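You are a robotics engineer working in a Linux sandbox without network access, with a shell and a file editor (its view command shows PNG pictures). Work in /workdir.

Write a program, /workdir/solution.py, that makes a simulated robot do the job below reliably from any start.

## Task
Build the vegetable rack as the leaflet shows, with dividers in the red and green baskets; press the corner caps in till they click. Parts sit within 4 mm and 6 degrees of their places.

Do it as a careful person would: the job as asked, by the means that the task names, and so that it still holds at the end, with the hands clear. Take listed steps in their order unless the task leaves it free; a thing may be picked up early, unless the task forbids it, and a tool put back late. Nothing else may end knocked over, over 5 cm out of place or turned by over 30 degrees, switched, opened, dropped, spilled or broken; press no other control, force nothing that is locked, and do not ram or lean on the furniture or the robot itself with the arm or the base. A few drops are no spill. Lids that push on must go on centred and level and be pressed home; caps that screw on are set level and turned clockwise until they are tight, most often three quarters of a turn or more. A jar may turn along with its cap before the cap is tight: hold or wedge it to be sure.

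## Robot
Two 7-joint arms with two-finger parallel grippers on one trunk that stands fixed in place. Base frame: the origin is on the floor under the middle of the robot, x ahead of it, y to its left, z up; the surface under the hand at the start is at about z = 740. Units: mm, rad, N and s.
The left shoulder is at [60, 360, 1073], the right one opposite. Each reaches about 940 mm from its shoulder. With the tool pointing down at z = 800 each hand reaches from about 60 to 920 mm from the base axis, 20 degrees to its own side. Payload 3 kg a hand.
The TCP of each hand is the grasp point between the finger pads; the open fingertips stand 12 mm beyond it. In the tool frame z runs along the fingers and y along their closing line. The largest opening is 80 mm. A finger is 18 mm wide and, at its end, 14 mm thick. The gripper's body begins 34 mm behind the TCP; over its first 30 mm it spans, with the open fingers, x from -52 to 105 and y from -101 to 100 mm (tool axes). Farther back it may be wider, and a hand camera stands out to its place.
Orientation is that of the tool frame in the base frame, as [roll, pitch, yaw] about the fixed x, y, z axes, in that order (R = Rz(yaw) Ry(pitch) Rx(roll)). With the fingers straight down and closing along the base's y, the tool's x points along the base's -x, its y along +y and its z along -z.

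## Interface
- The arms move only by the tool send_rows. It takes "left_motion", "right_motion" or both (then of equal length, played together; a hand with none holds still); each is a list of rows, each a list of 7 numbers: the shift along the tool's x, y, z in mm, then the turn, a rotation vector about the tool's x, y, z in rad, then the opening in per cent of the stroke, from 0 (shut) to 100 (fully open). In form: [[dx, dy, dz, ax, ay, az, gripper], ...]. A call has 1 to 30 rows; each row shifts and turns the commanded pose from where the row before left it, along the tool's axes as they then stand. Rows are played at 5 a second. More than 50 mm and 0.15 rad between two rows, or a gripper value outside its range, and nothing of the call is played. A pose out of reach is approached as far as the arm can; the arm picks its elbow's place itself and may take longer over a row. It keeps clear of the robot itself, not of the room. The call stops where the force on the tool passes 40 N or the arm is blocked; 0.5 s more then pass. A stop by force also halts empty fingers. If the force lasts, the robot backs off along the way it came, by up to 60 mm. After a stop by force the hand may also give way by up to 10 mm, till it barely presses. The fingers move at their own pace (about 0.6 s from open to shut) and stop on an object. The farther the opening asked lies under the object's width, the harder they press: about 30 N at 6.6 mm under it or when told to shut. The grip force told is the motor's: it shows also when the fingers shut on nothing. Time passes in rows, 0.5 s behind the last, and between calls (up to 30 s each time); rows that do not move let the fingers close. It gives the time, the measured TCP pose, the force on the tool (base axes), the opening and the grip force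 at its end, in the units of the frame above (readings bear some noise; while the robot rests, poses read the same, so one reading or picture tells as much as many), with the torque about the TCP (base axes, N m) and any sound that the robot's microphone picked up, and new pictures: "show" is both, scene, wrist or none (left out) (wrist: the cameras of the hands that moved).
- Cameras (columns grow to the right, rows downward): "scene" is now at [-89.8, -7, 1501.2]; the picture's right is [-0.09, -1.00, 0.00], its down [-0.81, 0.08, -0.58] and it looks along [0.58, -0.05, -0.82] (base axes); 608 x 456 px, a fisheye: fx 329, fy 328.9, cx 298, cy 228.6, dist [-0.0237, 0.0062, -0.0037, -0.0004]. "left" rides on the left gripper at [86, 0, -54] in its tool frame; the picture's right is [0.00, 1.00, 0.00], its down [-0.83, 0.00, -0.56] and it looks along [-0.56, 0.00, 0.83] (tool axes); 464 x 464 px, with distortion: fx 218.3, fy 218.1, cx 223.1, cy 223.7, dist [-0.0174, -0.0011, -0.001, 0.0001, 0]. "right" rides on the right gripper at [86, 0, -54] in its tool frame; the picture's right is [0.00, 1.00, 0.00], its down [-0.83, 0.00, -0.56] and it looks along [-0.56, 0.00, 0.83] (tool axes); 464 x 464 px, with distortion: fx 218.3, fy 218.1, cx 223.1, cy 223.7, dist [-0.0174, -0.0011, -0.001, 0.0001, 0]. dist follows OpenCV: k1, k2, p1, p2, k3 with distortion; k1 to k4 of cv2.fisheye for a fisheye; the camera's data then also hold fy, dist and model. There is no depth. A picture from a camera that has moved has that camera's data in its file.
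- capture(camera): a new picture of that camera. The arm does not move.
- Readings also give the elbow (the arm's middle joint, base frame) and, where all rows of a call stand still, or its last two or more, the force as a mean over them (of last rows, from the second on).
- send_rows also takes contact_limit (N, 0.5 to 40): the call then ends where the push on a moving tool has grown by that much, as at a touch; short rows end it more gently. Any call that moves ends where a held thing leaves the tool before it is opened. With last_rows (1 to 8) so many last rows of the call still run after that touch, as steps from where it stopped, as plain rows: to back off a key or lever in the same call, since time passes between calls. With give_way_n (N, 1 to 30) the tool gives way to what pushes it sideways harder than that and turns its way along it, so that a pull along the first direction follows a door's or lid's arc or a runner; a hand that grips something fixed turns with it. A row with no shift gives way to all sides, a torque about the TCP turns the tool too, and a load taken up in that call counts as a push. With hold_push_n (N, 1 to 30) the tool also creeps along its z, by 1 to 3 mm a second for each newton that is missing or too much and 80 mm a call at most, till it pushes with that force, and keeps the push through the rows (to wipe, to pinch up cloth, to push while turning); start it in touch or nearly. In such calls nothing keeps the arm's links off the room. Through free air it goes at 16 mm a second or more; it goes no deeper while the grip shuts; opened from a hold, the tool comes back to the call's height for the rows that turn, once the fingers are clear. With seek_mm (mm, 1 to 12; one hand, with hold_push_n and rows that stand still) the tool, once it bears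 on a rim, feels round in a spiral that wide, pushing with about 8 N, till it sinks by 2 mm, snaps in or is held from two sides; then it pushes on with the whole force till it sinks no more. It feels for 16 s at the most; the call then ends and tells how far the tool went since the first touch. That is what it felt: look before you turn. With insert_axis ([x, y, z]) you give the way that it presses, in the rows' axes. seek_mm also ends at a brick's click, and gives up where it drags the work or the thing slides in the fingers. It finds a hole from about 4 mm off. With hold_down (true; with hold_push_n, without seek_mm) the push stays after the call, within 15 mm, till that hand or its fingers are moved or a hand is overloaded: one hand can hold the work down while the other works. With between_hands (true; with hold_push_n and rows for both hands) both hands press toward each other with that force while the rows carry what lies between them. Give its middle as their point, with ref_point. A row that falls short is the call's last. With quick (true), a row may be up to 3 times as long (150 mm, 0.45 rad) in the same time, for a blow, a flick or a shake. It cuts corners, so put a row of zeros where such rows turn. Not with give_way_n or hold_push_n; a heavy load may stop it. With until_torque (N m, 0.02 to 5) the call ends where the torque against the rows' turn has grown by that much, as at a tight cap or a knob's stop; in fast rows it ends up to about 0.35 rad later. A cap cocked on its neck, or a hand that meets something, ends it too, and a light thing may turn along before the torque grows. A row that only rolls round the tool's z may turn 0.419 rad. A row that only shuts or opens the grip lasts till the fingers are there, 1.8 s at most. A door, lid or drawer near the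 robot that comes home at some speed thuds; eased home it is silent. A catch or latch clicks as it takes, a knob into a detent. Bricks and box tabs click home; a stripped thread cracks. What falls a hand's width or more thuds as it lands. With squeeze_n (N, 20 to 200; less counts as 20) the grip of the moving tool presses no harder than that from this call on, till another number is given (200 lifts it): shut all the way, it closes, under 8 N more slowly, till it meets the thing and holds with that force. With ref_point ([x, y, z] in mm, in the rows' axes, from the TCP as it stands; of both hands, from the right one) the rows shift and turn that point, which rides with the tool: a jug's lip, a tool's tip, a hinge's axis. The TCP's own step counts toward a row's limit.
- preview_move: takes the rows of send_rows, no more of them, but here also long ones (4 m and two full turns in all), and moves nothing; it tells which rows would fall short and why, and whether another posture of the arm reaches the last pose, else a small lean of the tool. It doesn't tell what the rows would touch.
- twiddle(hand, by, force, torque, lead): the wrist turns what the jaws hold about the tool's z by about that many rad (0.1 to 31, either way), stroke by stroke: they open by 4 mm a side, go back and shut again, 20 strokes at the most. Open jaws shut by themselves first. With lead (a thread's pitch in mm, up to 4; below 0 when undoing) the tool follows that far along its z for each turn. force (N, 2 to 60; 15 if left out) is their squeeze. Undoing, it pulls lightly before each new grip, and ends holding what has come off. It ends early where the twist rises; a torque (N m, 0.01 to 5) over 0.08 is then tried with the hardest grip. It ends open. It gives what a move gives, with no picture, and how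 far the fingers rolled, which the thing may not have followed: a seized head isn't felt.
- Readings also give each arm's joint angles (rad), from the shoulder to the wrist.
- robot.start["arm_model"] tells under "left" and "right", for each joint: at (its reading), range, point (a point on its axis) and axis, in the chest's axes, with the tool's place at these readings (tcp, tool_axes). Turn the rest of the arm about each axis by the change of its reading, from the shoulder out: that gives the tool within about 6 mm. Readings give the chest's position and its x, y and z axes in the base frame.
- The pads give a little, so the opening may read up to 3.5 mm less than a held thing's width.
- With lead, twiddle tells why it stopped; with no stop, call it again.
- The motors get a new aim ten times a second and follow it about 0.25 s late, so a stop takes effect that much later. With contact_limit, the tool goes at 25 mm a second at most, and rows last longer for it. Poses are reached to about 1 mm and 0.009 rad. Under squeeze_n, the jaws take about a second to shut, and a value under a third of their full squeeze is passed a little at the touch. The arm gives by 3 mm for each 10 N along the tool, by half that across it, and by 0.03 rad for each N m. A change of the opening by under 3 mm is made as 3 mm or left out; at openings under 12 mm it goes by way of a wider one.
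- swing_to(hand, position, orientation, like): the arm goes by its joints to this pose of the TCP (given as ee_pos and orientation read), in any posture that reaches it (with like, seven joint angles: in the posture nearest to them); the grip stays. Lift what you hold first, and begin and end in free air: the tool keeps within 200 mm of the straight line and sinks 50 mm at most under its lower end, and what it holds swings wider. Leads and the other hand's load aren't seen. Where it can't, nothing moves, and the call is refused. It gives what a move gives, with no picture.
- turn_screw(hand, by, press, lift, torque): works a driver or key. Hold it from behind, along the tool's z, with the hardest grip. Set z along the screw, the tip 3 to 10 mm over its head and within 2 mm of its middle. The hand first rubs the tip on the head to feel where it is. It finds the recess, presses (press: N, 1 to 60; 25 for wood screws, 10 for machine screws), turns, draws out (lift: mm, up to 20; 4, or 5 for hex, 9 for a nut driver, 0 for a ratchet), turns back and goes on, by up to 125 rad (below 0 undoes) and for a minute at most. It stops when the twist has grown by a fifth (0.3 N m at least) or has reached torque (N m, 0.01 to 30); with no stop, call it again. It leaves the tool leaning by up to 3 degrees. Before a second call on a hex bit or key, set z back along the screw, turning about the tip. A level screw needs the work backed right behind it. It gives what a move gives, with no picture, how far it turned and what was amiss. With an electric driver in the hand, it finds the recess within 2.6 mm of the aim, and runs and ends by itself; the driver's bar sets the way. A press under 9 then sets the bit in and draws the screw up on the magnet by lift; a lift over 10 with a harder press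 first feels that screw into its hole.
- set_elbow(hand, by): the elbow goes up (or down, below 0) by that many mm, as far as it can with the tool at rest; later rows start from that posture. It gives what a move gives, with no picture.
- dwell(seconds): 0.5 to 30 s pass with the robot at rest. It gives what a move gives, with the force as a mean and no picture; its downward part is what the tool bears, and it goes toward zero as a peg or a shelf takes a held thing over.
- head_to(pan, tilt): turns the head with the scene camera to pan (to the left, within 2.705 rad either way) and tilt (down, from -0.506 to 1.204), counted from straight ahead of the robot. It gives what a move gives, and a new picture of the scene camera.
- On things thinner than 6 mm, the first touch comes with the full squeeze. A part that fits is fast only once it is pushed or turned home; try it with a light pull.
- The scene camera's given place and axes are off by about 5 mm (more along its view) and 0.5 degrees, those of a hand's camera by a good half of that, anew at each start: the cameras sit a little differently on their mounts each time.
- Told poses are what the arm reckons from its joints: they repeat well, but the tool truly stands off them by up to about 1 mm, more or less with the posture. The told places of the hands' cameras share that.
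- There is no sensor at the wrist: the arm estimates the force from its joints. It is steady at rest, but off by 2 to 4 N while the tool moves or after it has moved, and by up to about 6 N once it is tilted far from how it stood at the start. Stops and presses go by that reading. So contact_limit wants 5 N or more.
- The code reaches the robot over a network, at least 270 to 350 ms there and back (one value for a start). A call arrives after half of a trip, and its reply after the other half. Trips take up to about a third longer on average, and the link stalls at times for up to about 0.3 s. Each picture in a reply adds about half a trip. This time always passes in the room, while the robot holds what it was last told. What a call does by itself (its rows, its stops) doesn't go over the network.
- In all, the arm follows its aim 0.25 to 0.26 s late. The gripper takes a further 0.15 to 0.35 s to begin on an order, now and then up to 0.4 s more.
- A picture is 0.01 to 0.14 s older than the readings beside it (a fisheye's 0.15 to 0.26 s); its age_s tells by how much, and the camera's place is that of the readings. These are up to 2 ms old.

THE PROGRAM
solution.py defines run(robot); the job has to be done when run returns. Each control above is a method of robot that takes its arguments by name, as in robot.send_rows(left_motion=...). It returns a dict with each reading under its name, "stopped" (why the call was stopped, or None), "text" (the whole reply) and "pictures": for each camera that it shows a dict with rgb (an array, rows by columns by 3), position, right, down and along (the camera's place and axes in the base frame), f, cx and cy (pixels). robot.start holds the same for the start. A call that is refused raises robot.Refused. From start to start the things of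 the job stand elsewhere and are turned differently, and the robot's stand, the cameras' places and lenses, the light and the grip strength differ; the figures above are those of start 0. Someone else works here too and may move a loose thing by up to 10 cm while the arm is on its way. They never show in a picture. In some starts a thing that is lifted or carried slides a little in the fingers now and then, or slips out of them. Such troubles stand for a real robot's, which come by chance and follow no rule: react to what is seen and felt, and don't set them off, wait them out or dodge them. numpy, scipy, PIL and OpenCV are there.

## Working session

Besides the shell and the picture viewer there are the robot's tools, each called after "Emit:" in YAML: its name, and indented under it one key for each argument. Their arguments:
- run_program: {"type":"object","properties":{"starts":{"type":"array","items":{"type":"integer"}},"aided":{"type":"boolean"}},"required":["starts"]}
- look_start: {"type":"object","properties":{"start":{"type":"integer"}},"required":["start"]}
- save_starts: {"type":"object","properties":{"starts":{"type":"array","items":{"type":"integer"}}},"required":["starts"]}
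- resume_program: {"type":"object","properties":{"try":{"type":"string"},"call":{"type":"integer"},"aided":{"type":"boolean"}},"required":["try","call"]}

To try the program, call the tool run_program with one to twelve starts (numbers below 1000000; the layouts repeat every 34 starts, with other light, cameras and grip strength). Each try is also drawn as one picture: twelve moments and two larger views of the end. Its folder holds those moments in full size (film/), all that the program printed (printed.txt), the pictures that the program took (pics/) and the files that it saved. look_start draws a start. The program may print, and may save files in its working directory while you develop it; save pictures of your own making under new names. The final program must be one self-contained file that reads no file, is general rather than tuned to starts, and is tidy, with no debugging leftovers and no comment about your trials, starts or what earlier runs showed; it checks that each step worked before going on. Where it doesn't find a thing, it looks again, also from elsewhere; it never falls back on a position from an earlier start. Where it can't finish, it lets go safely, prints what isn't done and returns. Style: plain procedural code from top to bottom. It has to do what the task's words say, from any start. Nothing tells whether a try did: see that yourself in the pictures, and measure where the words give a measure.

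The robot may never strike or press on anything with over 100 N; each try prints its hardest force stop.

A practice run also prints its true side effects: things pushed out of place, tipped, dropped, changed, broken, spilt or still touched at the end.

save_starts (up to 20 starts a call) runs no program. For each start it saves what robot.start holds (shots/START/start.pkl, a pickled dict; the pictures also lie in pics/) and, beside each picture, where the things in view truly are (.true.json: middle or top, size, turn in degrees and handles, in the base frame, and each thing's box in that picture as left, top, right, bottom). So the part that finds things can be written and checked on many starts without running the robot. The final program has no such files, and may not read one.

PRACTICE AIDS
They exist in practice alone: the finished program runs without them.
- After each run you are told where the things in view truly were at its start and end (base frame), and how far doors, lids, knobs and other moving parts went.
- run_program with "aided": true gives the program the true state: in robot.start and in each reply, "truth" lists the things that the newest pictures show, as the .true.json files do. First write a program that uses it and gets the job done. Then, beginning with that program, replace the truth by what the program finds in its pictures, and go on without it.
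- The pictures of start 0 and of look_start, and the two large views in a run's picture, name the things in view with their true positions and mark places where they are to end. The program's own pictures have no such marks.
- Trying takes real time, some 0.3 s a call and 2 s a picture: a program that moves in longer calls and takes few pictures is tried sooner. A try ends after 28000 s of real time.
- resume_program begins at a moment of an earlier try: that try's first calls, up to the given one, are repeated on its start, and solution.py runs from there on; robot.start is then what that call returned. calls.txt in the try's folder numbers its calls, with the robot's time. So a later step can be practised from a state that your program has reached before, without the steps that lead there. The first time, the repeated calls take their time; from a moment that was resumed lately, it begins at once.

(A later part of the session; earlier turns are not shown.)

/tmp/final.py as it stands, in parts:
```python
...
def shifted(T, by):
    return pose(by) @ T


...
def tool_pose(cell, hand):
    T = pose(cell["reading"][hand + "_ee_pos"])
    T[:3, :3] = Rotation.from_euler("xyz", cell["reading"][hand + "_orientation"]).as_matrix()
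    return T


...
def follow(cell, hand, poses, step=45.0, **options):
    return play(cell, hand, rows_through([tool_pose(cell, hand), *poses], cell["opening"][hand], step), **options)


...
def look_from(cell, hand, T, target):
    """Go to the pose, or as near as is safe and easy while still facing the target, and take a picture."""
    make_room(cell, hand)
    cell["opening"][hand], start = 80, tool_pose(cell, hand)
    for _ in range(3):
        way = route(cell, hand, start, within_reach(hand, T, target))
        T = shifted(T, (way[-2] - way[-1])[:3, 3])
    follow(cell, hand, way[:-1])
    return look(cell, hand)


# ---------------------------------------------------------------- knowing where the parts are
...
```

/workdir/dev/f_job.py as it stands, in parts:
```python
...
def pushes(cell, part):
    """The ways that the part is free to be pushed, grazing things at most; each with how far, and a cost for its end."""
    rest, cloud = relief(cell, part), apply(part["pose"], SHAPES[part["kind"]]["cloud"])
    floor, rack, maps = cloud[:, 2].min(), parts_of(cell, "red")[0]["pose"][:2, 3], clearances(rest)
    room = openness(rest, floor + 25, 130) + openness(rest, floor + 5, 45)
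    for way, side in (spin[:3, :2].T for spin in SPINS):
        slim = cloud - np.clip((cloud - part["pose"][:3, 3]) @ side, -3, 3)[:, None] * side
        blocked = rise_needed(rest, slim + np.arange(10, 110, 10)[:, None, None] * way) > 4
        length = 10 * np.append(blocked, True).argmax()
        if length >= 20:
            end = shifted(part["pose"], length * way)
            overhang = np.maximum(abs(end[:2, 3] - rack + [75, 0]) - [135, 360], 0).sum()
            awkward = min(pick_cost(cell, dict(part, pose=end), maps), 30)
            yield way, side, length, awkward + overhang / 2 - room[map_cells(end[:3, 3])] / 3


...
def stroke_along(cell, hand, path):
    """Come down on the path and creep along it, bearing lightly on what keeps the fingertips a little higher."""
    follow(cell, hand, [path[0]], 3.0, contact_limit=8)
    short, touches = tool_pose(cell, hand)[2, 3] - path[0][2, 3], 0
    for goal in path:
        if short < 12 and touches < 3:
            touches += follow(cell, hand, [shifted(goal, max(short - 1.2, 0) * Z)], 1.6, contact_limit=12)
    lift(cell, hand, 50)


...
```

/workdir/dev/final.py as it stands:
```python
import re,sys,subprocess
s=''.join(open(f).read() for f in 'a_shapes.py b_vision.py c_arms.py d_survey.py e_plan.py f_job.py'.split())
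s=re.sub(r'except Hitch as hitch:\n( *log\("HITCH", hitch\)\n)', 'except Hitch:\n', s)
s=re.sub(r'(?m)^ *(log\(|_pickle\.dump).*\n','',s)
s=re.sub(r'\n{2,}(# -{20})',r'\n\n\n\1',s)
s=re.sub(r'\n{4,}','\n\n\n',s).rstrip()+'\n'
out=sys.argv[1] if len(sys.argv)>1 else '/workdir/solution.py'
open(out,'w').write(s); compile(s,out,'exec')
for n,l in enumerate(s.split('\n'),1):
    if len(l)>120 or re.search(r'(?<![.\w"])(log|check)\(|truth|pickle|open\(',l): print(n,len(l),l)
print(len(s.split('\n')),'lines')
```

```bash
cd /workdir/runs; grep -E "NOTE (post|sweep|found|False|axis)|^[0-9]+ [lr] [0-9]+ (8|12) " 057_start443/log.txt | sed 's/ q \[[^]]*\]//; s/\] \[[^]]*\] F/] F/' | cut -c1-120; grep -E "sweep|FAIL|skip|Error|\|" /tmp/mcp2.txt
```

```text
NOTE post [537.97  80.06 762.99] [ 0.01  1.   -0.  ]
NOTE sweep left [  0. 100.   0.] [537.97  62.06 775.49] [ 0.16 -0.   -0.99]
6 l 12 8 t 310.8 [536.3, 62.1, 786.5] F [-0.7, -0.3, 5.7] w 0.0
7 l 1 12 t 311.8 [536.5, 62.1, 786.5] F [-1.5, 1.3, 8.6] w 0.0
8 l 9 12 t 314.4 [535.8, 73.6, 786.4] F [-1.4, -6.1, 7.1] w 0.0
9 l 11 12 t 317.6 [536.1, 88.1, 786.2] F [-0.9, -0.1, 0.4] w 0.0 stopped in row 11 (left hand): the force on the tool ch
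10 l 11 12 t 320.6 [535.6, 103.8, 786.1] F [-0.7, -4.4, 2.7] w 0.0
11 l 10 12 t 323.5 [536.3, 117.8, 785.9] F [-1.2, -6.8, 4.6] w 0.0
12 l 10 12 t 326.4 [536.3, 133.2, 785.9] F [-2.7, -7.9, 6.9] w 0.0
13 l 10 12 t 329.2 [536.6, 148.1, 785.9] F [-0.2, -6.8, 10.4] w 0.0
14 l 9 12 t 331.8 [535.9, 161.7, 785.8] F [0.3, -8.6, 11.5] w 0.0
NOTE found post 0.87 [540.98 170.7  763.04] -0.0 
NOTE post [540.98 170.7  763.04] [ 0.01  1.   -0.  ]
NOTE sweep left [  -0. -100.    0.] [534.98 188.7  775.55] [-0.  0. -1.]
58 l 12 8 t 388.0 [535.1, 188.7, 786.0] F [0.7, 0.0, 5.3] w 0.0
59 l 1 12 t 389.0 [535.6, 188.8, 786.0] F [-0.8, 0.5, 7.3] w 0.0
60 l 10 12 t 392.1 [535.9, 176.6, 786.1] F [0.0, -1.1, -0.6] w 0.0 stopped in row 10 (left hand): the force on the tool 
61 l 11 12 t 395.1 [535.5, 164.4, 786.1] F [-0.9, -0.3, 0.0] w 0.0 stopped in row 11 (left hand): the force on the tool 
62 l 12 12 t 398.3 [535.4, 147.4, 785.9] F [-0.6, 2.9, 6.2] w 0.0
63 l 10 12 t 400.2 [535.0, 141.6, 786.1] F [-0.8, 2.0, 4.5] w 0.0 stopped in row 5 (left hand): the force on the tool ch
NOTE found post 0.87 [542.88 136.47 762.9 ] -0.0 
NOTE post [542.88 136.47 762.9 ] [ 0.02  1.   -0.  ]
NOTE sweep left [-25.98  15.     0.  ] [527.29 145.47 775.41] [-0.11  0.11 -0.99]
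89 l 12 8 t 457.2 [529.6, 144.1, 787.3] F [-0.3, -1.6, 0.3] w 0.0 stopped in row 12 (left hand): the force on the tool c
90 l 1 12 t 458.3 [527.7, 143.9, 787.5] F [1.0, -0.8, 3.3] w 0.0
91 l 3 12 t 459.7 [525.4, 144.2, 787.6] F [-0.2, -4.3, 7.9] w 0.0
92 l 4 12 t 461.3 [521.8, 148.2, 786.8] F [-2.6, -5.8, 9.5] w 0.0
93 l 4 12 t 463.0 [516.3, 151.7, 784.4] F [-2.2, -4.6, 6.3] w 0.0
94 l 2 12 t 464.2 [514.1, 154.4, 784.1] F [1.3, -1.4, -0.3] w 0.0
95 l 3 12 t 465.6 [510.1, 154.2, 786.1] F [0.2, -1.6, -1.3] w 0.0
96 l 3 12 t 467.1 [506.6, 157.5, 786.1] F [0.0, -0.7, 0.9] w 0.0
97 l 3 12 t 468.5 [503.1, 159.4, 785.8] F [0.9, -4.3, 1.1] w 0.0
NOTE found post 0.86 [538.18 143.13 763.03] 0.0 
NOTE post [538.18 143.13 763.03] [0.02 1.   0.  ]
NOTE sweep left [-28.98   7.76   0.  ] [538.18 143.13 775.54] [-0.11  0.11 -0.99]
117 l 12 8 t 510.0 [539.8, 141.5, 787.4] F [-0.7, -1.0, 0.7] w 0.0 stopped in row 12 (left hand): the force on the tool 
118 l 1 12 t 511.0 [539.4, 141.6, 787.4] F [-1.1, -0.7, 4.0] w 0.0
119 l 3 12 t 512.4 [535.3, 141.6, 787.6] F [-0.2, -5.2, 6.6] w 0.0
120 l 4 12 t 514.1 [531.6, 142.5, 787.1] F [0.5, -6.8, 8.7] w 0.0
121 l 4 12 t 515.7 [527.3, 145.2, 787.3] F [0.0, -4.5, 11.6] w 0.0
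122 l 3 12 t 517.1 [522.4, 146.0, 787.3] F [0.0, -8.0, 15.6] w 0.0
123 l 3 12 t 518.6 [520.5, 146.1, 787.1] F [2.8, -8.2, 16.6] w 0.0
124 l 4 12 t 520.2 [514.3, 148.4, 787.3] F [0.4, -11.0, 14.5] w 0.0
125 l 3 12 t 521.6 [511.6, 149.1, 787.4] F [0.8, -11.5, 17.6] w 0.0
NOTE found post 0.92 [514.78 152.76 762.76] 0.0 
NOTE post [514.78 152.76 762.76] [0.03 1.   0.  ]
NOTE sweep left [20.  0.  0.] [496.78 152.76 775.26] [-0.11  0.11 -0.99]
141 l 12 8 t 563.8 [498.6, 151.2, 786.3] F [-0.8, 0.6, 2.0] w 0.0 stopped in row 12 (left hand): the force on the tool c
142 l 1 12 t 564.8 [498.7, 151.2, 786.3] F [-1.4, 1.0, 4.5] w 0.0
143 l 2 12 t 566.1 [501.2, 151.3, 786.4] F [-0.8, -0.3, 8.4] w 0.0
144 l 2 12 t 567.3 [504.4, 151.4, 786.6] F [-0.3, 2.0, 11.5] w 0.0
145 l 2 12 t 568.5 [506.6, 151.2, 786.8] F [-2.7, 3.1, 17.1] w 0.0
146 l 3 12 t 570.1 [510.3, 150.9, 786.7] F [-1.8, 0.9, 20.0] w 0.0
147 l 2 12 t 571.3 [513.5, 150.8, 786.8] F [-2.0, 1.0, 23.9] w 0.0
148 l 2 12 t 572.5 [514.4, 151.0, 786.7] F [-6.1, -0.8, 29.5] w 0.0
149 l 3 12 t 574.0 [520.5, 150.8, 786.6] F [0.7, -0.1, 33.2] w 0.0
NOTE found post 0.85 [532.04 152.89 762.89] 0.0 
3 ok L27 step 1 0 [-129.   98.] 168 opseat7 opseat6 sweep20@24 opseat6 odstand8 pseat39 14s
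11 ok L4 step 3 3 [-171.  125.] 0 opseat7 | odstand9 pseat32 10s
22 ok L26 step 3 2 [-84. 153.] 24 opseat6 sweep20@17 sweep60@17 sweep100@24 opseat6 | sweep30@2 sweep20@2 sweep100@24 pseat25 70s
25 ok L17 step 3 3 [-203.   53.] 174 sweep80@2 opseat7 | opseat8 opseat6 opseat9 sweep100@24 pseat26 61s
32 ok L29 step 3 3 [ -71. -161.] -90 opseat5 | pseat55 4s
```

```bash
pkill -f mc.py; cd /workdir/dev && python3 - <<'E'
def sub(f,a,b):
    s=open(f).read(); assert s.count(a)==1,(f,a,s.count(a)); open(f,'w').write(s.replace(a,b))
sub('f_job.py','''    short, touches = tool_pose(cell, hand)[2, 3] - path[0][2, 3], 0
    for goal in path:
        if short < 12 and touches < 3:
            touches += follow(cell, hand, [shifted(goal, max(short - 1.2, 0) * Z)], 1.6, contact_limit=12)
''','''    for _ in range(3):
        here = tool_pose(cell, hand)
        short = (here - path[0])[2, 3]
        way = [shifted(here, -min(short, 1.2) * Z), shifted(path[-1], max(short - 1.2, 0) * Z)]
        if short > 12 or not follow(cell, hand, way, 1.6, contact_limit=12):
            break
''')
sub('f_job.py','''"""The ways that the part is free to be pushed, grazing things at most; each with how far, and a cost for its end."""''','''"""The ways that the part can be pushed, grazing things at most: each with how far, and a cost for its end."""''')
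E
python3 final.py; awk 'length>120' ../solution.py | head; mkdir -p old/r058 && cp [a-f]_*.py old/r058/ && cp ../solution.py old/final058.py; cat /tmp/mcp2.txt | tail -5
```

```text
1568 33 def lay_open(cell, parts, seats):
1804 lines
11 ok L4 step 3 3 [-171.  125.] 0 opseat7 | odstand9 pseat32 10s
22 ok L26 step 3 2 [-84. 153.] 24 opseat6 sweep20@17 sweep60@17 sweep100@24 opseat6 | sweep30@2 sweep20@2 sweep100@24 pseat25 70s
25 ok L17 step 3 3 [-203.   53.] 174 sweep80@2 opseat7 | opseat8 opseat6 opseat9 sweep100@24 pseat26 61s
32 ok L29 step 3 3 [ -71. -161.] -90 opseat5 | pseat55 4s
36 FAIL L13 step 3 1 [-146.  -44.] 0 opseat7 sweep20@17 opseat7 opseat5 | opseat6 opseat5 opseat7 88s
```

Emit:
run_program:
  starts: [448,449,450,451,452,453,454,455,456,457,458,459]

```text
start 448: the program ran to its end; ended at 687 s after 291 calls; force stops 0; side effects: none; picture: runs/058_start448/film.png
truly, at the start (base frame, mm): yellow rack basket middle [645.0, 225.0, 777.0], turned -99.0 degrees; green rack basket middle [680.0, -418.0, 777.0], turned -50.0 degrees; rack post middle [485.0, 70.0, 800.0], turned -90.0 degrees; rack post middle [485.0, 135.0, 800.0], turned -90.0 degrees; rack post middle [415.0, 70.0, 800.0], turned -90.0 degrees; rack post middle [415.0, 135.0, 800.0], turned -90.0 degrees; rack post middle [485.0, -230.0, 800.0], turned -90.0 degrees; rack post middle [485.0, -295.0, 800.0], turned -90.0 degrees; rack post middle [415.0, -230.0, 800.0], turned -90.0 degrees; rack post middle [415.0, -295.0, 800.0], turned -90.0 degrees; basket divider middle [450.0, -5.0, 780.0], turned -90.0 degrees; basket divider middle [450.0, -55.0, 780.0], turned -90.0 degrees; basket divider middle [450.0, -105.0, 780.0], turned -90.0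 degrees; basket divider middle [450.0, -155.0, 780.0], turned -90.0 degrees; corner cap middle [372.0, 154.0, 765.0], turned -1.0 degrees; corner cap middle [439.0, 309.0, 765.0], turned 63.0 degrees
truly, at the end (base frame, mm): yellow rack basket middle [621.0, -79.0, 895.0], turned -90.0 degrees; green rack basket middle [622.0, -79.0, 1005.0], turned 90.0 degrees; rack post middle [564.0, 24.0, 840.0], turned -106.0 degrees; rack post middle [680.0, 23.0, 840.0], turned -106.0 degrees; rack post middle [681.0, 23.0, 950.0], turned -106.0 degrees; rack post middle [565.0, 24.0, 950.0], turned -91.0 degrees; rack post middle [562.0, -182.0, 840.0], turned -91.0 degrees; rack post middle [563.0, -182.0, 950.0], turned -90.0 degrees; basket divider middle [622.0, -43.0, 1012.0], turned -90.0 degrees; basket divider middle [620.0, -116.0, 792.0], turned -91.0 degrees; basket divider middle [622.0, -115.0, 1012.0], turned -90.0 degrees; corner cap middle [681.0, 23.0, 1032.0], turned 13.0 degrees; corner cap middle [565.0, 24.0, 1032.0], turned -27.0 degrees; corner cap middle [563.0, -182.0, 1032.0], turned 17.0 degrees; corner cap middle [679.0, -183.0, 1032.0], turned 12.0 degrees; chai holder middle [480.0, 740.0, 749.0], turned -90.0 degrees
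The rack is built; 4 clicks were heard.

start 449: the program ran to its end; ended at 666 s after 276 calls; force stops 0; side effects: none; picture: runs/058_start449/film.png
truly, at the start (base frame, mm): yellow rack basket middle [679.0, 283.0, 777.0], turned -116.0 degrees; green rack basket middle [727.0, -350.0, 777.0], turned 96.0 degrees; rack post middle [535.0, 120.0, 800.0], turned -90.0 degrees; rack post middle [535.0, 185.0, 800.0], turned -90.0 degrees; rack post middle [465.0, 120.0, 800.0], turned -90.0 degrees; rack post middle [465.0, 185.0, 800.0], turned -90.0 degrees; rack post middle [535.0, -180.0, 800.0], turned -90.0 degrees; rack post middle [535.0, -245.0, 800.0], turned -90.0 degrees; rack post middle [465.0, -180.0, 800.0], turned -90.0 degrees; rack post middle [465.0, -245.0, 800.0], turned -90.0 degrees; basket divider middle [500.0, 45.0, 780.0], turned -90.0 degrees; basket divider middle [500.0, -5.0, 780.0], turned -90.0 degrees; basket divider middle [500.0, -55.0, 780.0], turned -90.0 degrees; basket divider middle [500.0, -105.0, 780.0], turned -90.0 degrees; corner cap middle [512.0, 355.0, 765.0], turned -176.0 degrees; corner cap middle [435.0, 315.0, 765.0], turned 164.0 degrees
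truly, at the end (base frame, mm): yellow rack basket middle [671.0, -29.0, 895.0], turned -90.0 degrees; green rack basket middle [672.0, -29.0, 1005.0], turned 90.0 degrees; rack post middle [612.0, 74.0, 840.0], turned -90.0 degrees; rack post middle [728.0, 74.0, 840.0], turned -105.0 degrees; rack post middle [613.0, 74.0, 950.0], turned -76.0 degrees; rack post middle [729.0, 74.0, 950.0], turned -89.0 degrees; rack post middle [612.0, -132.0, 840.0], turned -90.0 degrees; rack post middle [613.0, -132.0, 950.0], turned -90.0 degrees; basket divider middle [672.0, 8.0, 1012.0], turned -90.0 degrees; basket divider middle [671.0, -65.0, 1012.0], turned -90.0 degrees; corner cap middle [614.0, 74.0, 1032.0], turned 94.0 degrees; corner cap middle [730.0, 74.0, 1032.0], turned 135.0 degrees; corner cap middle [729.0, -132.0, 1032.0], turned -28.0 degrees; corner cap middle [613.0, -132.0, 1032.0], turned 107.0 degrees
The rack is built; 4 clicks were heard.

start 450: the program ran to its end; ended at 998 s after 385 calls; force stops 0; side effects: none; picture: runs/058_start450/film.png
truly, at the start (base frame, mm): yellow rack basket middle [620.0, 195.0, 777.0], turned -90.0 degrees; green rack basket middle [643.0, -399.0, 777.0], turned -140.0 degrees; rack post middle [485.0, 70.0, 800.0], turned -90.0 degrees; rack post middle [485.0, 135.0, 800.0], turned -90.0 degrees; rack post middle [415.0, 70.0, 800.0], turned -90.0 degrees; rack post middle [415.0, 135.0, 800.0], turned -90.0 degrees; rack post middle [485.0, -230.0, 800.0], turned -90.0 degrees; rack post middle [485.0, -295.0, 800.0], turned -90.0 degrees; rack post middle [415.0, -230.0, 800.0], turned -90.0 degrees; rack post middle [415.0, -295.0, 800.0], turned -90.0 degrees; basket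 divider middle [450.0, -5.0, 780.0], turned -90.0 degrees; basket divider middle [450.0, -55.0, 780.0], turned -90.0 degrees; basket divider middle [450.0, -105.0, 780.0], turned -90.0 degrees; basket divider middle [450.0, -155.0, 780.0], turned -90.0 degrees; corner cap middle [391.0, 282.0, 765.0], turned -149.0 degrees; corner cap middle [493.0, 250.0, 765.0], turned 108.0 degrees
truly, at the end (base frame, mm): yellow rack basket middle [621.0, -81.0, 895.0], turned -90.0 degrees; green rack basket middle [622.0, -80.0, 1005.0], turned -90.0 degrees; rack post middle [563.0, 23.0, 840.0], turned -105.0 degrees; rack post middle [679.0, 23.0, 840.0], turned -105.0 degrees; rack post middle [563.0, 23.0, 950.0], turned -106.0 degrees; rack post middle [679.0, 23.0, 950.0], turned -81.0 degrees; rack post middle [562.0, -183.0, 840.0], turned -90.0 degrees; rack post middle [563.0, -183.0, 950.0], turned -91.0 degrees; basket divider middle [621.0, -44.0, 1012.0], turned -90.0 degrees; basket divider middle [621.0, -117.0, 792.0], turned -90.0 degrees; basket divider middle [622.0, -116.0, 1012.0], turned -90.0 degrees; corner cap middle [680.0, 22.0, 1032.0], turned -164.0 degrees; corner cap middle [564.0, 23.0, 1032.0], turned 63.0 degrees; corner cap middle [563.0, -183.0, 1032.0], turned 52.0 degrees; corner cap middle [679.0, -184.0, 1032.0], turned -152.0 degrees; chai holder middle [480.0, 740.0, 749.0], turned -90.0 degrees
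Trying again, as the left arm stopped: stopped in row 4 (left hand): the held thing left the tool; the commanded pose is now the measured one.
The rack is built; 4 clicks were heard.

start 451: the program ran to its end; ended at 669 s after 280 calls; force stops 0; side effects: none; picture: runs/058_start451/film.png
truly, at the start (base frame, mm): yellow rack basket middle [518.0, 315.0, 777.0], turned -105.0 degrees; green rack basket middle [568.0, -280.0, 777.0], turned 28.0 degrees; rack post middle [385.0, 120.0, 800.0], turned -90.0 degrees; rack post middle [385.0, 185.0, 800.0], turned -90.0 degrees; rack post middle [315.0, 120.0, 800.0], turned -90.0 degrees; rack post middle [315.0, 185.0, 800.0], turned -90.0 degrees; rack post middle [385.0, -180.0, 800.0], turned -90.0 degrees; rack post middle [385.0, -245.0, 800.0], turned -90.0 degrees; rack post middle [315.0, -180.0, 800.0], turned -90.0 degrees; rack post middle [315.0, -245.0, 800.0], turned -90.0 degrees; basket divider middle [350.0, 45.0, 780.0], turned -90.0 degrees; basket divider middle [350.0, -5.0, 780.0], turned -90.0 degrees; basket divider middle [350.0, -55.0, 780.0], turned -90.0 degrees; basket divider middle [350.0, -105.0, 780.0], turned -90.0 degrees; corner cap middle [261.0, 152.0, 753.0], turned 129.0 degrees; corner cap middle [292.0, 288.0, 765.0], turned 37.0 degrees
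truly, at the end (base frame, mm): yellow rack basket middle [521.0, -29.0, 895.0], turned -90.0 degrees; green rack basket middle [522.0, -29.0, 1005.0], turned 90.0 degrees; rack post middle [463.0, 74.0, 840.0], turned -89.0 degrees; rack post middle [579.0, 74.0, 840.0], turned -94.0 degrees; rack post middle [463.0, 74.0, 950.0], turned -90.0 degrees; rack post middle [579.0, 74.0, 950.0], turned -103.0 degrees; rack post middle [464.0, -132.0, 840.0], turned -89.0 degrees; rack post middle [464.0, -132.0, 950.0], turned -75.0 degrees; basket divider middle [522.0, 7.0, 1012.0], turned -90.0 degrees; basket divider middle [521.0, -65.0, 792.0], turned -89.0 degrees; basket divider middle [522.0, -66.0, 1012.0], turned -90.0 degrees; corner cap middle [464.0, 73.0, 1032.0], turned 99.0 degrees; corner cap middle [580.0, 74.0, 1032.0], turned 23.0 degrees; corner cap middle [580.0, -132.0, 1032.0], turned 11.0 degrees; corner cap middle [464.0, -133.0, 1032.0], turned 131.0 degrees; chai holder middle [380.0, 790.0, 749.0], turned -90.0 degrees
The rack is built; 4 clicks were heard.

start 452: the program ran to its end; ended at 688 s after 291 calls; force stops 0; side effects: none; picture: runs/058_start452/film.png
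truly, at the start (base frame, mm): yellow rack basket middle [548.0, 374.0, 777.0], turned 77.0 degrees; green rack basket middle [606.0, -233.0, 777.0], turned 57.0 degrees; rack post middle [385.0, 220.0, 800.0], turned -90.0 degrees; rack post middle [385.0, 285.0, 800.0], turned -90.0 degrees; rack post middle [315.0, 220.0, 800.0], turned -90.0 degrees; rack post middle [315.0, 285.0, 800.0], turned -90.0 degrees; rack post middle [385.0, -80.0, 800.0], turned -90.0 degrees; rack post middle [385.0, -145.0, 800.0], turned -90.0 degrees; rack post middle [315.0, -80.0, 800.0], turned -90.0 degrees; rack post middle [315.0, -145.0, 800.0], turned -90.0 degrees; basket divider middle [350.0, 145.0, 780.0], turned -90.0 degrees; basket divider middle [350.0, 95.0, 780.0], turned -90.0 degrees; basket divider middle [350.0, 45.0, 780.0], turned -90.0 degrees; basket divider middle [350.0, -5.0, 780.0], turned -90.0 degrees; corner cap middle [303.0, 433.0, 765.0], turned 85.0 degrees; corner cap middle [399.0, 408.0, 765.0], turned -78.0 degrees
truly, at the end (base frame, mm): yellow rack basket middle [521.0, 69.0, 895.0], turned -90.0 degrees; green rack basket middle [521.0, 69.0, 1005.0], turned 90.0 degrees; rack post middle [463.0, 172.0, 950.0], turned -90.0 degrees; rack post middle [579.0, 172.0, 950.0], turned -105.0 degrees; rack post middle [463.0, -34.0, 950.0], turned -105.0 degrees; rack post middle [462.0, -34.0, 840.0], turned -89.0 degrees; rack post middle [462.0, 172.0, 840.0], turned -45.0 degrees; basket divider middle [521.0, 105.0, 1012.0], turned -90.0 degrees; basket divider middle [521.0, 105.0, 792.0], turned -90.0 degrees; basket divider middle [521.0, 33.0, 792.0], turned -90.0 degrees; basket divider middle [521.0, 33.0, 1012.0], turned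 -90.0 degrees; corner cap middle [579.0, 172.0, 1032.0], turned 55.0 degrees; corner cap middle [463.0, 172.0, 1032.0], turned 147.0 degrees; corner cap middle [463.0, -34.0, 1032.0], turned -163.0 degrees; corner cap middle [579.0, -34.0, 1032.0], turned -79.0 degrees
The rack is built; 4 clicks were heard.

start 453: the program ran to its end; ended at 757 s after 305 calls; force stops 0; side effects: none; picture: runs/058_start453/film.png
truly, at the start (base frame, mm): yellow rack basket middle [570.0, 295.0, 777.0], turned -90.0 degrees; green rack basket middle [640.0, -308.0, 777.0], turned -134.0 degrees; rack post middle [435.0, 170.0, 800.0], turned -90.0 degrees; rack post middle [435.0, 235.0, 800.0], turned -90.0 degrees; rack post middle [365.0, 170.0, 800.0], turned -90.0 degrees; rack post middle [365.0, 235.0, 800.0], turned -90.0 degrees; rack post middle [435.0, -130.0, 800.0], turned -90.0 degrees; rack post middle [435.0, -195.0, 800.0], turned -90.0 degrees; rack post middle [365.0, -130.0, 800.0], turned -90.0 degrees; rack post middle [365.0, -195.0, 800.0], turned -90.0 degrees; basket divider middle [400.0, 95.0, 780.0], turned -90.0 degrees; basket divider middle [400.0, 45.0, 780.0], turned -90.0 degrees; basket divider middle [400.0, -5.0, 780.0], turned -90.0 degrees; basket divider middle [400.0, -55.0, 780.0], turned -90.0 degrees; corner cap middle [454.0, 362.0, 765.0], turned -23.0 degrees; corner cap middle [306.0, 67.0, 753.0], turned 37.0 degrees
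truly, at the end (base frame, mm): yellow rack basket middle [570.0, 19.0, 895.0], turned -90.0 degrees; green rack basket middle [570.0, 19.0, 1005.0], turned -90.0 degrees; rack post middle [513.0, 122.0, 950.0], turned -91.0 degrees; rack post middle [629.0, 122.0, 950.0], turned -90.0 degrees; rack post middle [512.0, -84.0, 950.0], turned -90.0 degrees; rack post middle [512.0, 122.0, 840.0], turned -60.0 degrees; rack post middle [512.0, -84.0, 840.0], turned -75.0 degrees; basket divider middle [571.0, 55.0, 1012.0], turned -90.0 degrees; basket divider middle [571.0, -17.0, 792.0], turned -90.0 degrees; basket divider middle [571.0, -18.0, 1012.0], turned -90.0 degrees; corner cap middle [513.0, 122.0, 1032.0], turned -129.0 degrees; corner cap middle [628.0, -85.0, 1032.0], turned 67.0 degrees; corner cap middle [512.0, -84.0, 1032.0], turned -131.0 degrees; corner cap middle [629.0, 121.0, 1032.0], turned 74.0 degrees
Trying again, as the cap wasn't seen where it had been.
The rack is built; 4 clicks were heard.

start 454: the program ran to its end; ended at 766 s after 315 calls; force stops 0; side effects: none; picture: runs/058_start454/film.png
truly, at the start (base frame, mm): yellow rack basket middle [670.0, 245.0, 777.0], turned -90.0 degrees; green rack basket middle [666.0, -391.0, 777.0], turned -102.0 degrees; rack post middle [535.0, 120.0, 800.0], turned -90.0 degrees; rack post middle [535.0, 185.0, 800.0], turned -90.0 degrees; rack post middle [465.0, 120.0, 800.0], turned -90.0 degrees; rack post middle [465.0, 185.0, 800.0], turned -90.0 degrees; rack post middle [535.0, -180.0, 800.0], turned -90.0 degrees; rack post middle [535.0, -245.0, 800.0], turned -90.0 degrees; rack post middle [465.0, -180.0, 800.0], turned -90.0 degrees; rack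 post middle [465.0, -245.0, 800.0], turned -90.0 degrees; basket divider middle [500.0, 45.0, 780.0], turned -90.0 degrees; basket divider middle [500.0, -5.0, 780.0], turned -90.0 degrees; basket divider middle [500.0, -55.0, 780.0], turned -90.0 degrees; basket divider middle [500.0, -105.0, 780.0], turned -90.0 degrees; corner cap middle [405.0, 318.0, 753.0], turned 61.0 degrees; corner cap middle [575.0, 82.0, 765.0], turned 179.0 degrees
truly, at the end (base frame, mm): yellow rack basket middle [670.0, -31.0, 895.0], turned -90.0 degrees; green rack basket middle [671.0, -31.0, 1005.0], turned -90.0 degrees; rack post middle [612.0, -134.0, 840.0], turned -120.0 degrees; rack post middle [728.0, 73.0, 840.0], turned -75.0 degrees; rack post middle [612.0, 72.0, 840.0], turned -90.0 degrees; rack post middle [613.0, -134.0, 950.0], turned -90.0 degrees; rack post middle [612.0, 72.0, 950.0], turned -74.0 degrees; rack post middle [728.0, 72.0, 950.0], turned -90.0 degrees; basket divider middle [671.0, 6.0, 1012.0], turned -90.0 degrees; basket divider middle [671.0, -67.0, 1012.0], turned -90.0 degrees; corner cap middle [729.0, 72.0, 1032.0], turned 61.0 degrees; corner cap middle [613.0, 72.0, 1032.0], turned -150.0 degrees; corner cap middle [613.0, -134.0, 1032.0], turned 21.0 degrees; corner cap middle [729.0, -134.0, 1032.0], turned 114.0 degrees
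Trying again, as the cap wasn't seen where it had been.
The rack is built; 4 clicks were heard.

start 455: the program ran to its end; ended at 678 s after 279 calls; force stops 0; side effects: none; picture: runs/058_start455/film.png
truly, at the start (base frame, mm): yellow rack basket middle [620.0, 345.0, 777.0], turned -90.0 degrees; green rack basket middle [698.0, -223.0, 777.0], turned 72.0 degrees; rack post middle [485.0, 220.0, 800.0], turned -90.0 degrees; rack post middle [485.0, 285.0, 800.0], turned -90.0 degrees; rack post middle [415.0, 220.0, 800.0], turned -90.0 degrees; rack post middle [415.0, 285.0, 800.0], turned -90.0 degrees; rack post middle [485.0, -80.0, 800.0], turned -90.0 degrees; rack post middle [485.0, -145.0, 800.0], turned -90.0 degrees; rack post middle [415.0, -80.0, 800.0], turned -90.0 degrees; rack post middle [415.0, -145.0, 800.0], turned -90.0 degrees; basket divider middle [450.0, 145.0, 780.0], turned -90.0 degrees; basket divider middle [450.0, 95.0, 780.0], turned -90.0 degrees; basket divider middle [450.0, 45.0, 780.0], turned -90.0 degrees; basket divider middle [450.0, -5.0, 780.0], turned -90.0 degrees; corner cap middle [355.0, 376.0, 753.0], turned 130.0 degrees; corner cap middle [449.0, 425.0, 765.0], turned -140.0 degrees
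truly, at the end (base frame, mm): yellow rack basket middle [621.0, 71.0, 895.0], turned -90.0 degrees; green rack basket middle [622.0, 71.0, 1005.0], turned 90.0 degrees; rack post middle [563.0, 173.0, 840.0], turned -89.0 degrees; rack post middle [679.0, 174.0, 840.0], turned -105.0 degrees; rack post middle [563.0, 174.0, 950.0], turned -90.0 degrees; rack post middle [679.0, 174.0, 950.0], turned -105.0 degrees; rack post middle [563.0, -33.0, 840.0], turned -75.0 degrees; rack post middle [564.0, -32.0, 950.0], turned -75.0 degrees; basket divider middle [623.0, 107.0, 1012.0], turned -90.0 degrees; basket divider middle [622.0, 35.0, 1012.0], turned -90.0 degrees; corner cap middle [679.0, 174.0, 1032.0], turned 100.0 degrees; corner cap middle [563.0, 174.0, 1032.0], turned 115.0 degrees; corner cap middle [564.0, -32.0, 1032.0], turned 142.0 degrees; corner cap middle [680.0, -32.0, 1032.0], turned -108.0 degrees
The rack is built; 4 clicks were heard.

start 456: the program ran to its end; ended at 715 s after 296 calls; force stops 0; side effects: none; picture: runs/058_start456/film.png
truly, at the start (base frame, mm): yellow rack basket middle [595.0, 357.0, 777.0], turned -83.0 degrees; green rack basket middle [607.0, -312.0, 777.0], turned 58.0 degrees; rack post middle [435.0, 170.0, 800.0], turned -90.0 degrees; rack post middle [435.0, 235.0, 800.0], turned -90.0 degrees; rack post middle [365.0, 170.0, 800.0], turned -90.0 degrees; rack post middle [365.0, 235.0, 800.0], turned -90.0 degrees; rack post middle [435.0, -130.0, 800.0], turned -90.0 degrees; rack post middle [435.0, -195.0, 800.0], turned -90.0 degrees; rack post middle [365.0, -130.0, 800.0], turned -90.0 degrees; rack post middle [365.0, -195.0, 800.0], turned -90.0 degrees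; basket divider middle [400.0, 95.0, 780.0], turned -90.0 degrees; basket divider middle [400.0, 45.0, 780.0], turned -90.0 degrees; basket divider middle [400.0, -5.0, 780.0], turned -90.0 degrees; basket divider middle [400.0, -55.0, 780.0], turned -90.0 degrees; corner cap middle [340.0, 275.0, 765.0], turned 174.0 degrees; corner cap middle [305.0, 322.0, 753.0], turned -130.0 degrees
truly, at the end (base frame, mm): yellow rack basket middle [571.0, 20.0, 895.0], turned -90.0 degrees; green rack basket middle [571.0, 20.0, 1005.0], turned 90.0 degrees; rack post middle [513.0, 123.0, 950.0], turned -90.0 degrees; rack post middle [629.0, 123.0, 950.0], turned -76.0 degrees; rack post middle [512.0, 123.0, 840.0], turned -59.0 degrees; rack post middle [512.0, -82.0, 840.0], turned -75.0 degrees; rack post middle [513.0, -83.0, 950.0], turned -90.0 degrees; basket divider middle [572.0, 56.0, 1012.0], turned -90.0 degrees; basket divider middle [570.0, -16.0, 792.0], turned -90.0 degrees; basket divider middle [570.0, -15.0, 1012.0], turned -90.0 degrees; corner cap middle [513.0, 123.0, 1032.0], turned 129.0 degrees; corner cap middle [629.0, 123.0, 1032.0], turned -146.0 degrees; corner cap middle [629.0, -83.0, 1032.0], turned -106.0 degrees; corner cap middle [513.0, -83.0, 1032.0], turned 86.0 degrees
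The rack is built; 4 clicks were heard.

start 457: the program ran to its end; ended at 885 s after 345 calls; force stops 0; side effects: none; picture: runs/058_start457/film.png
truly, at the start (base frame, mm): yellow rack basket middle [670.0, 245.0, 777.0], turned -90.0 degrees; green rack basket middle [718.0, -282.0, 777.0], turned -164.0 degrees; rack post middle [535.0, 120.0, 800.0], turned -90.0 degrees; rack post middle [535.0, 185.0, 800.0], turned -90.0 degrees; rack post middle [465.0, 120.0, 800.0], turned -90.0 degrees; rack post middle [465.0, 185.0, 800.0], turned -90.0 degrees; rack post middle [535.0, -180.0, 800.0], turned -90.0 degrees; rack post middle [535.0, -245.0, 800.0], turned -90.0 degrees; rack post middle [465.0, -180.0, 800.0], turned -90.0 degrees; rack post middle [465.0, -245.0, 800.0], turned -90.0 degrees; basket divider middle [500.0, 45.0, 780.0], turned -90.0 degrees; basket divider middle [500.0, -5.0, 780.0], turned -90.0 degrees; basket divider middle [500.0, -55.0, 780.0], turned -90.0 degrees; basket divider middle [500.0, -105.0, 780.0], turned -90.0 degrees; corner cap middle [422.0, 155.0, 765.0], turned 116.0 degrees; corner cap middle [770.0, 121.0, 753.0], turned 68.0 degrees
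truly, at the end (base frame, mm): yellow rack basket middle [670.0, -30.0, 895.0], turned -90.0 degrees; green rack basket middle [671.0, -30.0, 1005.0], turned -90.0 degrees; rack post middle [613.0, -133.0, 840.0], turned -120.0 degrees; rack post middle [612.0, 72.0, 840.0], turned -90.0 degrees; rack post middle [728.0, 73.0, 840.0], turned -75.0 degrees; rack post middle [612.0, 73.0, 950.0], turned -90.0 degrees; rack post middle [613.0, -133.0, 950.0], turned -76.0 degrees; rack post middle [728.0, 73.0, 950.0], turned -105.0 degrees; basket divider middle [671.0, 6.0, 1012.0], turned -90.0 degrees; basket divider middle [671.0, 6.0, 792.0], turned -90.0 degrees; basket divider middle [672.0, -66.0, 1012.0], turned -90.0 degrees; corner cap middle [728.0, 73.0, 1032.0], turned 162.0 degrees; corner cap middle [612.0, 73.0, 1032.0], turned -66.0 degrees; corner cap middle [614.0, -133.0, 1032.0], turned -139.0 degrees; corner cap middle [730.0, -133.0, 1032.0], turned 5.0 degrees
The rack is built; 4 clicks were heard.

start 458: the program ran to its end; ended at 913 s after 351 calls; force stops 0; side effects: none; picture: runs/058_start458/film.png
truly, at the start (base frame, mm): yellow rack basket middle [520.0, 295.0, 777.0], turned -90.0 degrees; green rack basket middle [526.0, -306.0, 777.0], turned 88.0 degrees; rack post middle [385.0, 170.0, 800.0], turned -90.0 degrees; rack post middle [385.0, 235.0, 800.0], turned -90.0 degrees; rack post middle [315.0, 170.0, 800.0], turned -90.0 degrees; rack post middle [315.0, 235.0, 800.0], turned -90.0 degrees; rack post middle [385.0, -130.0, 800.0], turned -90.0 degrees; rack post middle [385.0, -195.0, 800.0], turned -90.0 degrees; rack post middle [315.0, -130.0, 800.0], turned -90.0 degrees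; rack post middle [315.0, -195.0, 800.0], turned -90.0 degrees; basket divider middle [350.0, 95.0, 780.0], turned -90.0 degrees; basket divider middle [350.0, 45.0, 780.0], turned -90.0 degrees; basket divider middle [350.0, -5.0, 780.0], turned -90.0 degrees; basket divider middle [350.0, -55.0, 780.0], turned -90.0 degrees; corner cap middle [397.0, 354.0, 765.0], turned 135.0 degrees; corner cap middle [256.0, 321.0, 753.0], turned 21.0 degrees
truly, at the end (base frame, mm): yellow rack basket middle [521.0, 19.0, 895.0], turned -90.0 degrees; green rack basket middle [522.0, 19.0, 1005.0], turned 90.0 degrees; rack post middle [464.0, 122.0, 950.0], turned -104.0 degrees; rack post middle [579.0, 123.0, 950.0], turned -104.0 degrees; rack post middle [463.0, 122.0, 840.0], turned -75.0 degrees; rack post middle [463.0, -84.0, 840.0], turned -76.0 degrees; rack post middle [464.0, -84.0, 950.0], turned -90.0 degrees; basket divider middle [522.0, 55.0, 1012.0], turned -90.0 degrees; basket divider middle [522.0, -17.0, 1012.0], turned -90.0 degrees; corner cap middle [580.0, 122.0, 1032.0], turned 151.0 degrees; corner cap middle [580.0, -84.0, 1032.0], turned -84.0 degrees; corner cap middle [464.0, -84.0, 1032.0], turned -110.0 degrees; corner cap middle [464.0, 122.0, 1032.0], turned -20.0 degrees; enamel tumbler middle [545.0, 735.0, 778.0], turned -90.0 degrees; chai holder middle [380.0, 840.0, 749.0], turned -90.0 degrees
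The rack is built; 4 clicks were heard.

start 459: the program ran to its end; ended at 739 s after 310 calls; force stops 0; side effects: none; picture: runs/058_start459/film.png
truly, at the start (base frame, mm): yellow rack basket middle [520.0, 245.0, 777.0], turned -90.0 degrees; green rack basket middle [540.0, -391.0, 777.0], turned 100.0 degrees; rack post middle [385.0, 120.0, 800.0], turned -90.0 degrees; rack post middle [385.0, 185.0, 800.0], turned -90.0 degrees; rack post middle [315.0, 120.0, 800.0], turned -90.0 degrees; rack post middle [315.0, 185.0, 800.0], turned -90.0 degrees; rack post middle [385.0, -180.0, 800.0], turned -90.0 degrees; rack post middle [385.0, -245.0, 800.0], turned -90.0 degrees; rack post middle [315.0, -180.0, 800.0], turned -90.0 degrees; rack post middle [315.0, -245.0, 800.0], turned -90.0 degrees; basket divider middle [350.0, 45.0, 780.0], turned -90.0 degrees; basket divider middle [350.0, -5.0, 780.0], turned -90.0 degrees; basket divider middle [350.0, -55.0, 780.0], turned -90.0 degrees; basket divider middle [350.0, -105.0, 780.0], turned -90.0 degrees; corner cap middle [398.0, 286.0, 765.0], turned -104.0 degrees; corner cap middle [253.0, 140.0, 753.0], turned 131.0 degrees
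truly, at the end (base frame, mm): yellow rack basket middle [521.0, -30.0, 895.0], turned -90.0 degrees; green rack basket middle [522.0, -31.0, 1005.0], turned 90.0 degrees; rack post middle [463.0, 73.0, 840.0], turned -91.0 degrees; rack post middle [463.0, 73.0, 950.0], turned -90.0 degrees; rack post middle [580.0, 72.0, 950.0], turned -104.0 degrees; rack post middle [579.0, 73.0, 840.0], turned -75.0 degrees; rack post middle [462.0, -133.0, 840.0], turned -90.0 degrees; rack post middle [463.0, -133.0, 950.0], turned -82.0 degrees; basket divider middle [522.0, 5.0, 1012.0], turned -90.0 degrees; basket divider middle [520.0, 6.0, 792.0], turned -90.0 degrees; basket divider middle [521.0, -66.0, 792.0], turned -90.0 degrees; basket divider middle [521.0, -67.0, 1012.0], turned -90.0 degrees; corner cap middle [464.0, 72.0, 1032.0], turned -119.0 degrees; corner cap middle [580.0, 72.0, 1032.0], turned 131.0 degrees; corner cap middle [463.0, -134.0, 1032.0], turned -144.0 degrees; corner cap middle [579.0, -134.0, 1032.0], turned -68.0 degrees
Trying again, as the right arm stopped: stopped in row 4 (right hand): the held thing left the tool; the commanded pose is now the measured one.
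The rack is built; 4 clicks were heard.
```

```bash
cd /workdir/dev && python3 - <<'E'
from PIL import Image
import glob
fs=sorted(glob.glob('/workdir/runs/058_start*/film.png')); im=Image.open(fs[0]); print(im.size, sorted(glob.glob('/workdir/runs/058_start448/film/*')))
E
cat mont.py
```

```text
(1280, 1000) ['/workdir/runs/058_start448/film/00_0s.png', '/workdir/runs/058_start448/film/01_24s.png', '/workdir/runs/058_start448/film/02_53s.png', '/workdir/runs/058_start448/film/03_78s.png', '/workdir/runs/058_start448/film/04_146s.png', '/workdir/runs/058_start448/film/05_188s.png', '/workdir/runs/058_start448/film/06_221s.png', '/workdir/runs/058_start448/film/07_275s.png', '/workdir/runs/058_start448/film/08_350s.png', '/workdir/runs/058_start448/film/09_438s.png', '/workdir/runs/058_start448/film/10_556s.png', '/workdir/runs/058_start448/film/11_687s.png']
import sys
from PIL import Image
# mont.py out cols scale files...
out=sys.argv[1];cols=int(sys.argv[2]);sc=float(sys.argv[3]);fs=sys.argv[4:]
ims=[Image.open(f).convert('RGB') for f in fs]
ims=[i.resize((int(i.width*sc),int(i.height*sc)),Image.LANCZOS) for i in ims]
w=max(i.width for i in ims);h=max(i.height for i in ims)
W=Image.new('RGB',(w*cols,h*((len(ims)+cols-1)//cols)))
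for k,i in enumerate(ims):W.paste(i,((k%cols)*w,(k//cols)*h))
W.save(out)
```

View /workdir/runs/058_start450/film.png

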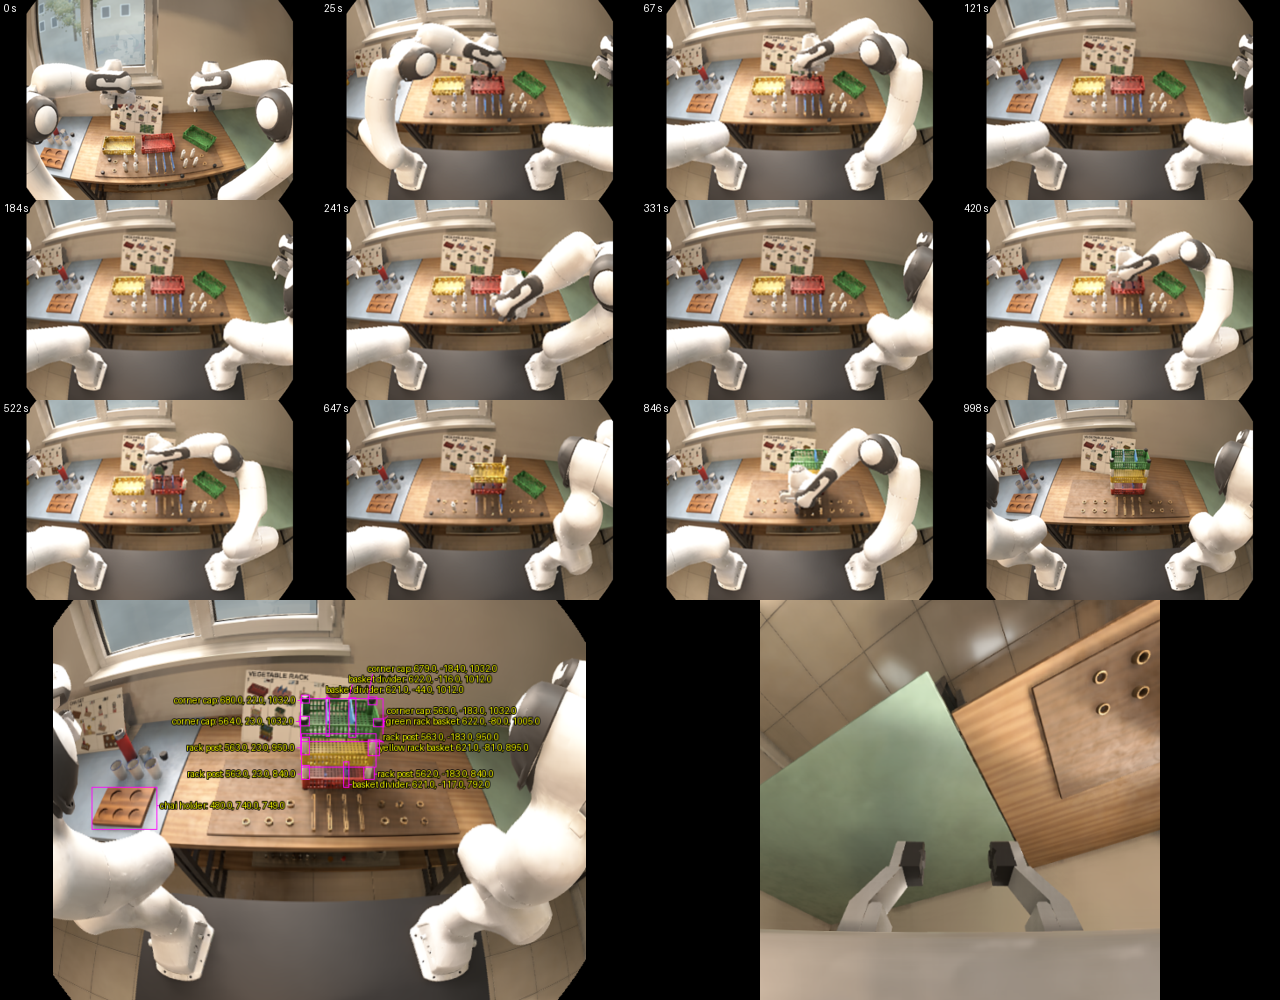

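```bash
cd /workdir/dev && cat > ends.py <<'E'
import sys,glob
from PIL import Image,ImageDraw
runs=sorted(glob.glob(f'/workdir/runs/{sys.argv[1]}_start*'))
W=Image.new('RGB',(4*480,((len(runs)+3)//4)*330))
for k,r in enumerate(runs):
    im=Image.open(sorted(glob.glob(r+'/film/*.png'))[-1]).convert('RGB').crop((140,70,460,290)).resize((480,330),Image.LANCZOS)
    ImageDraw.Draw(im).text((5,5),r[-3:],fill='yellow'); W.paste(im,(k%4*480,k//4*330))
W.save('/workdir/v/a.png')
E
python3 ends.py 058
```

```text
(no output)
```

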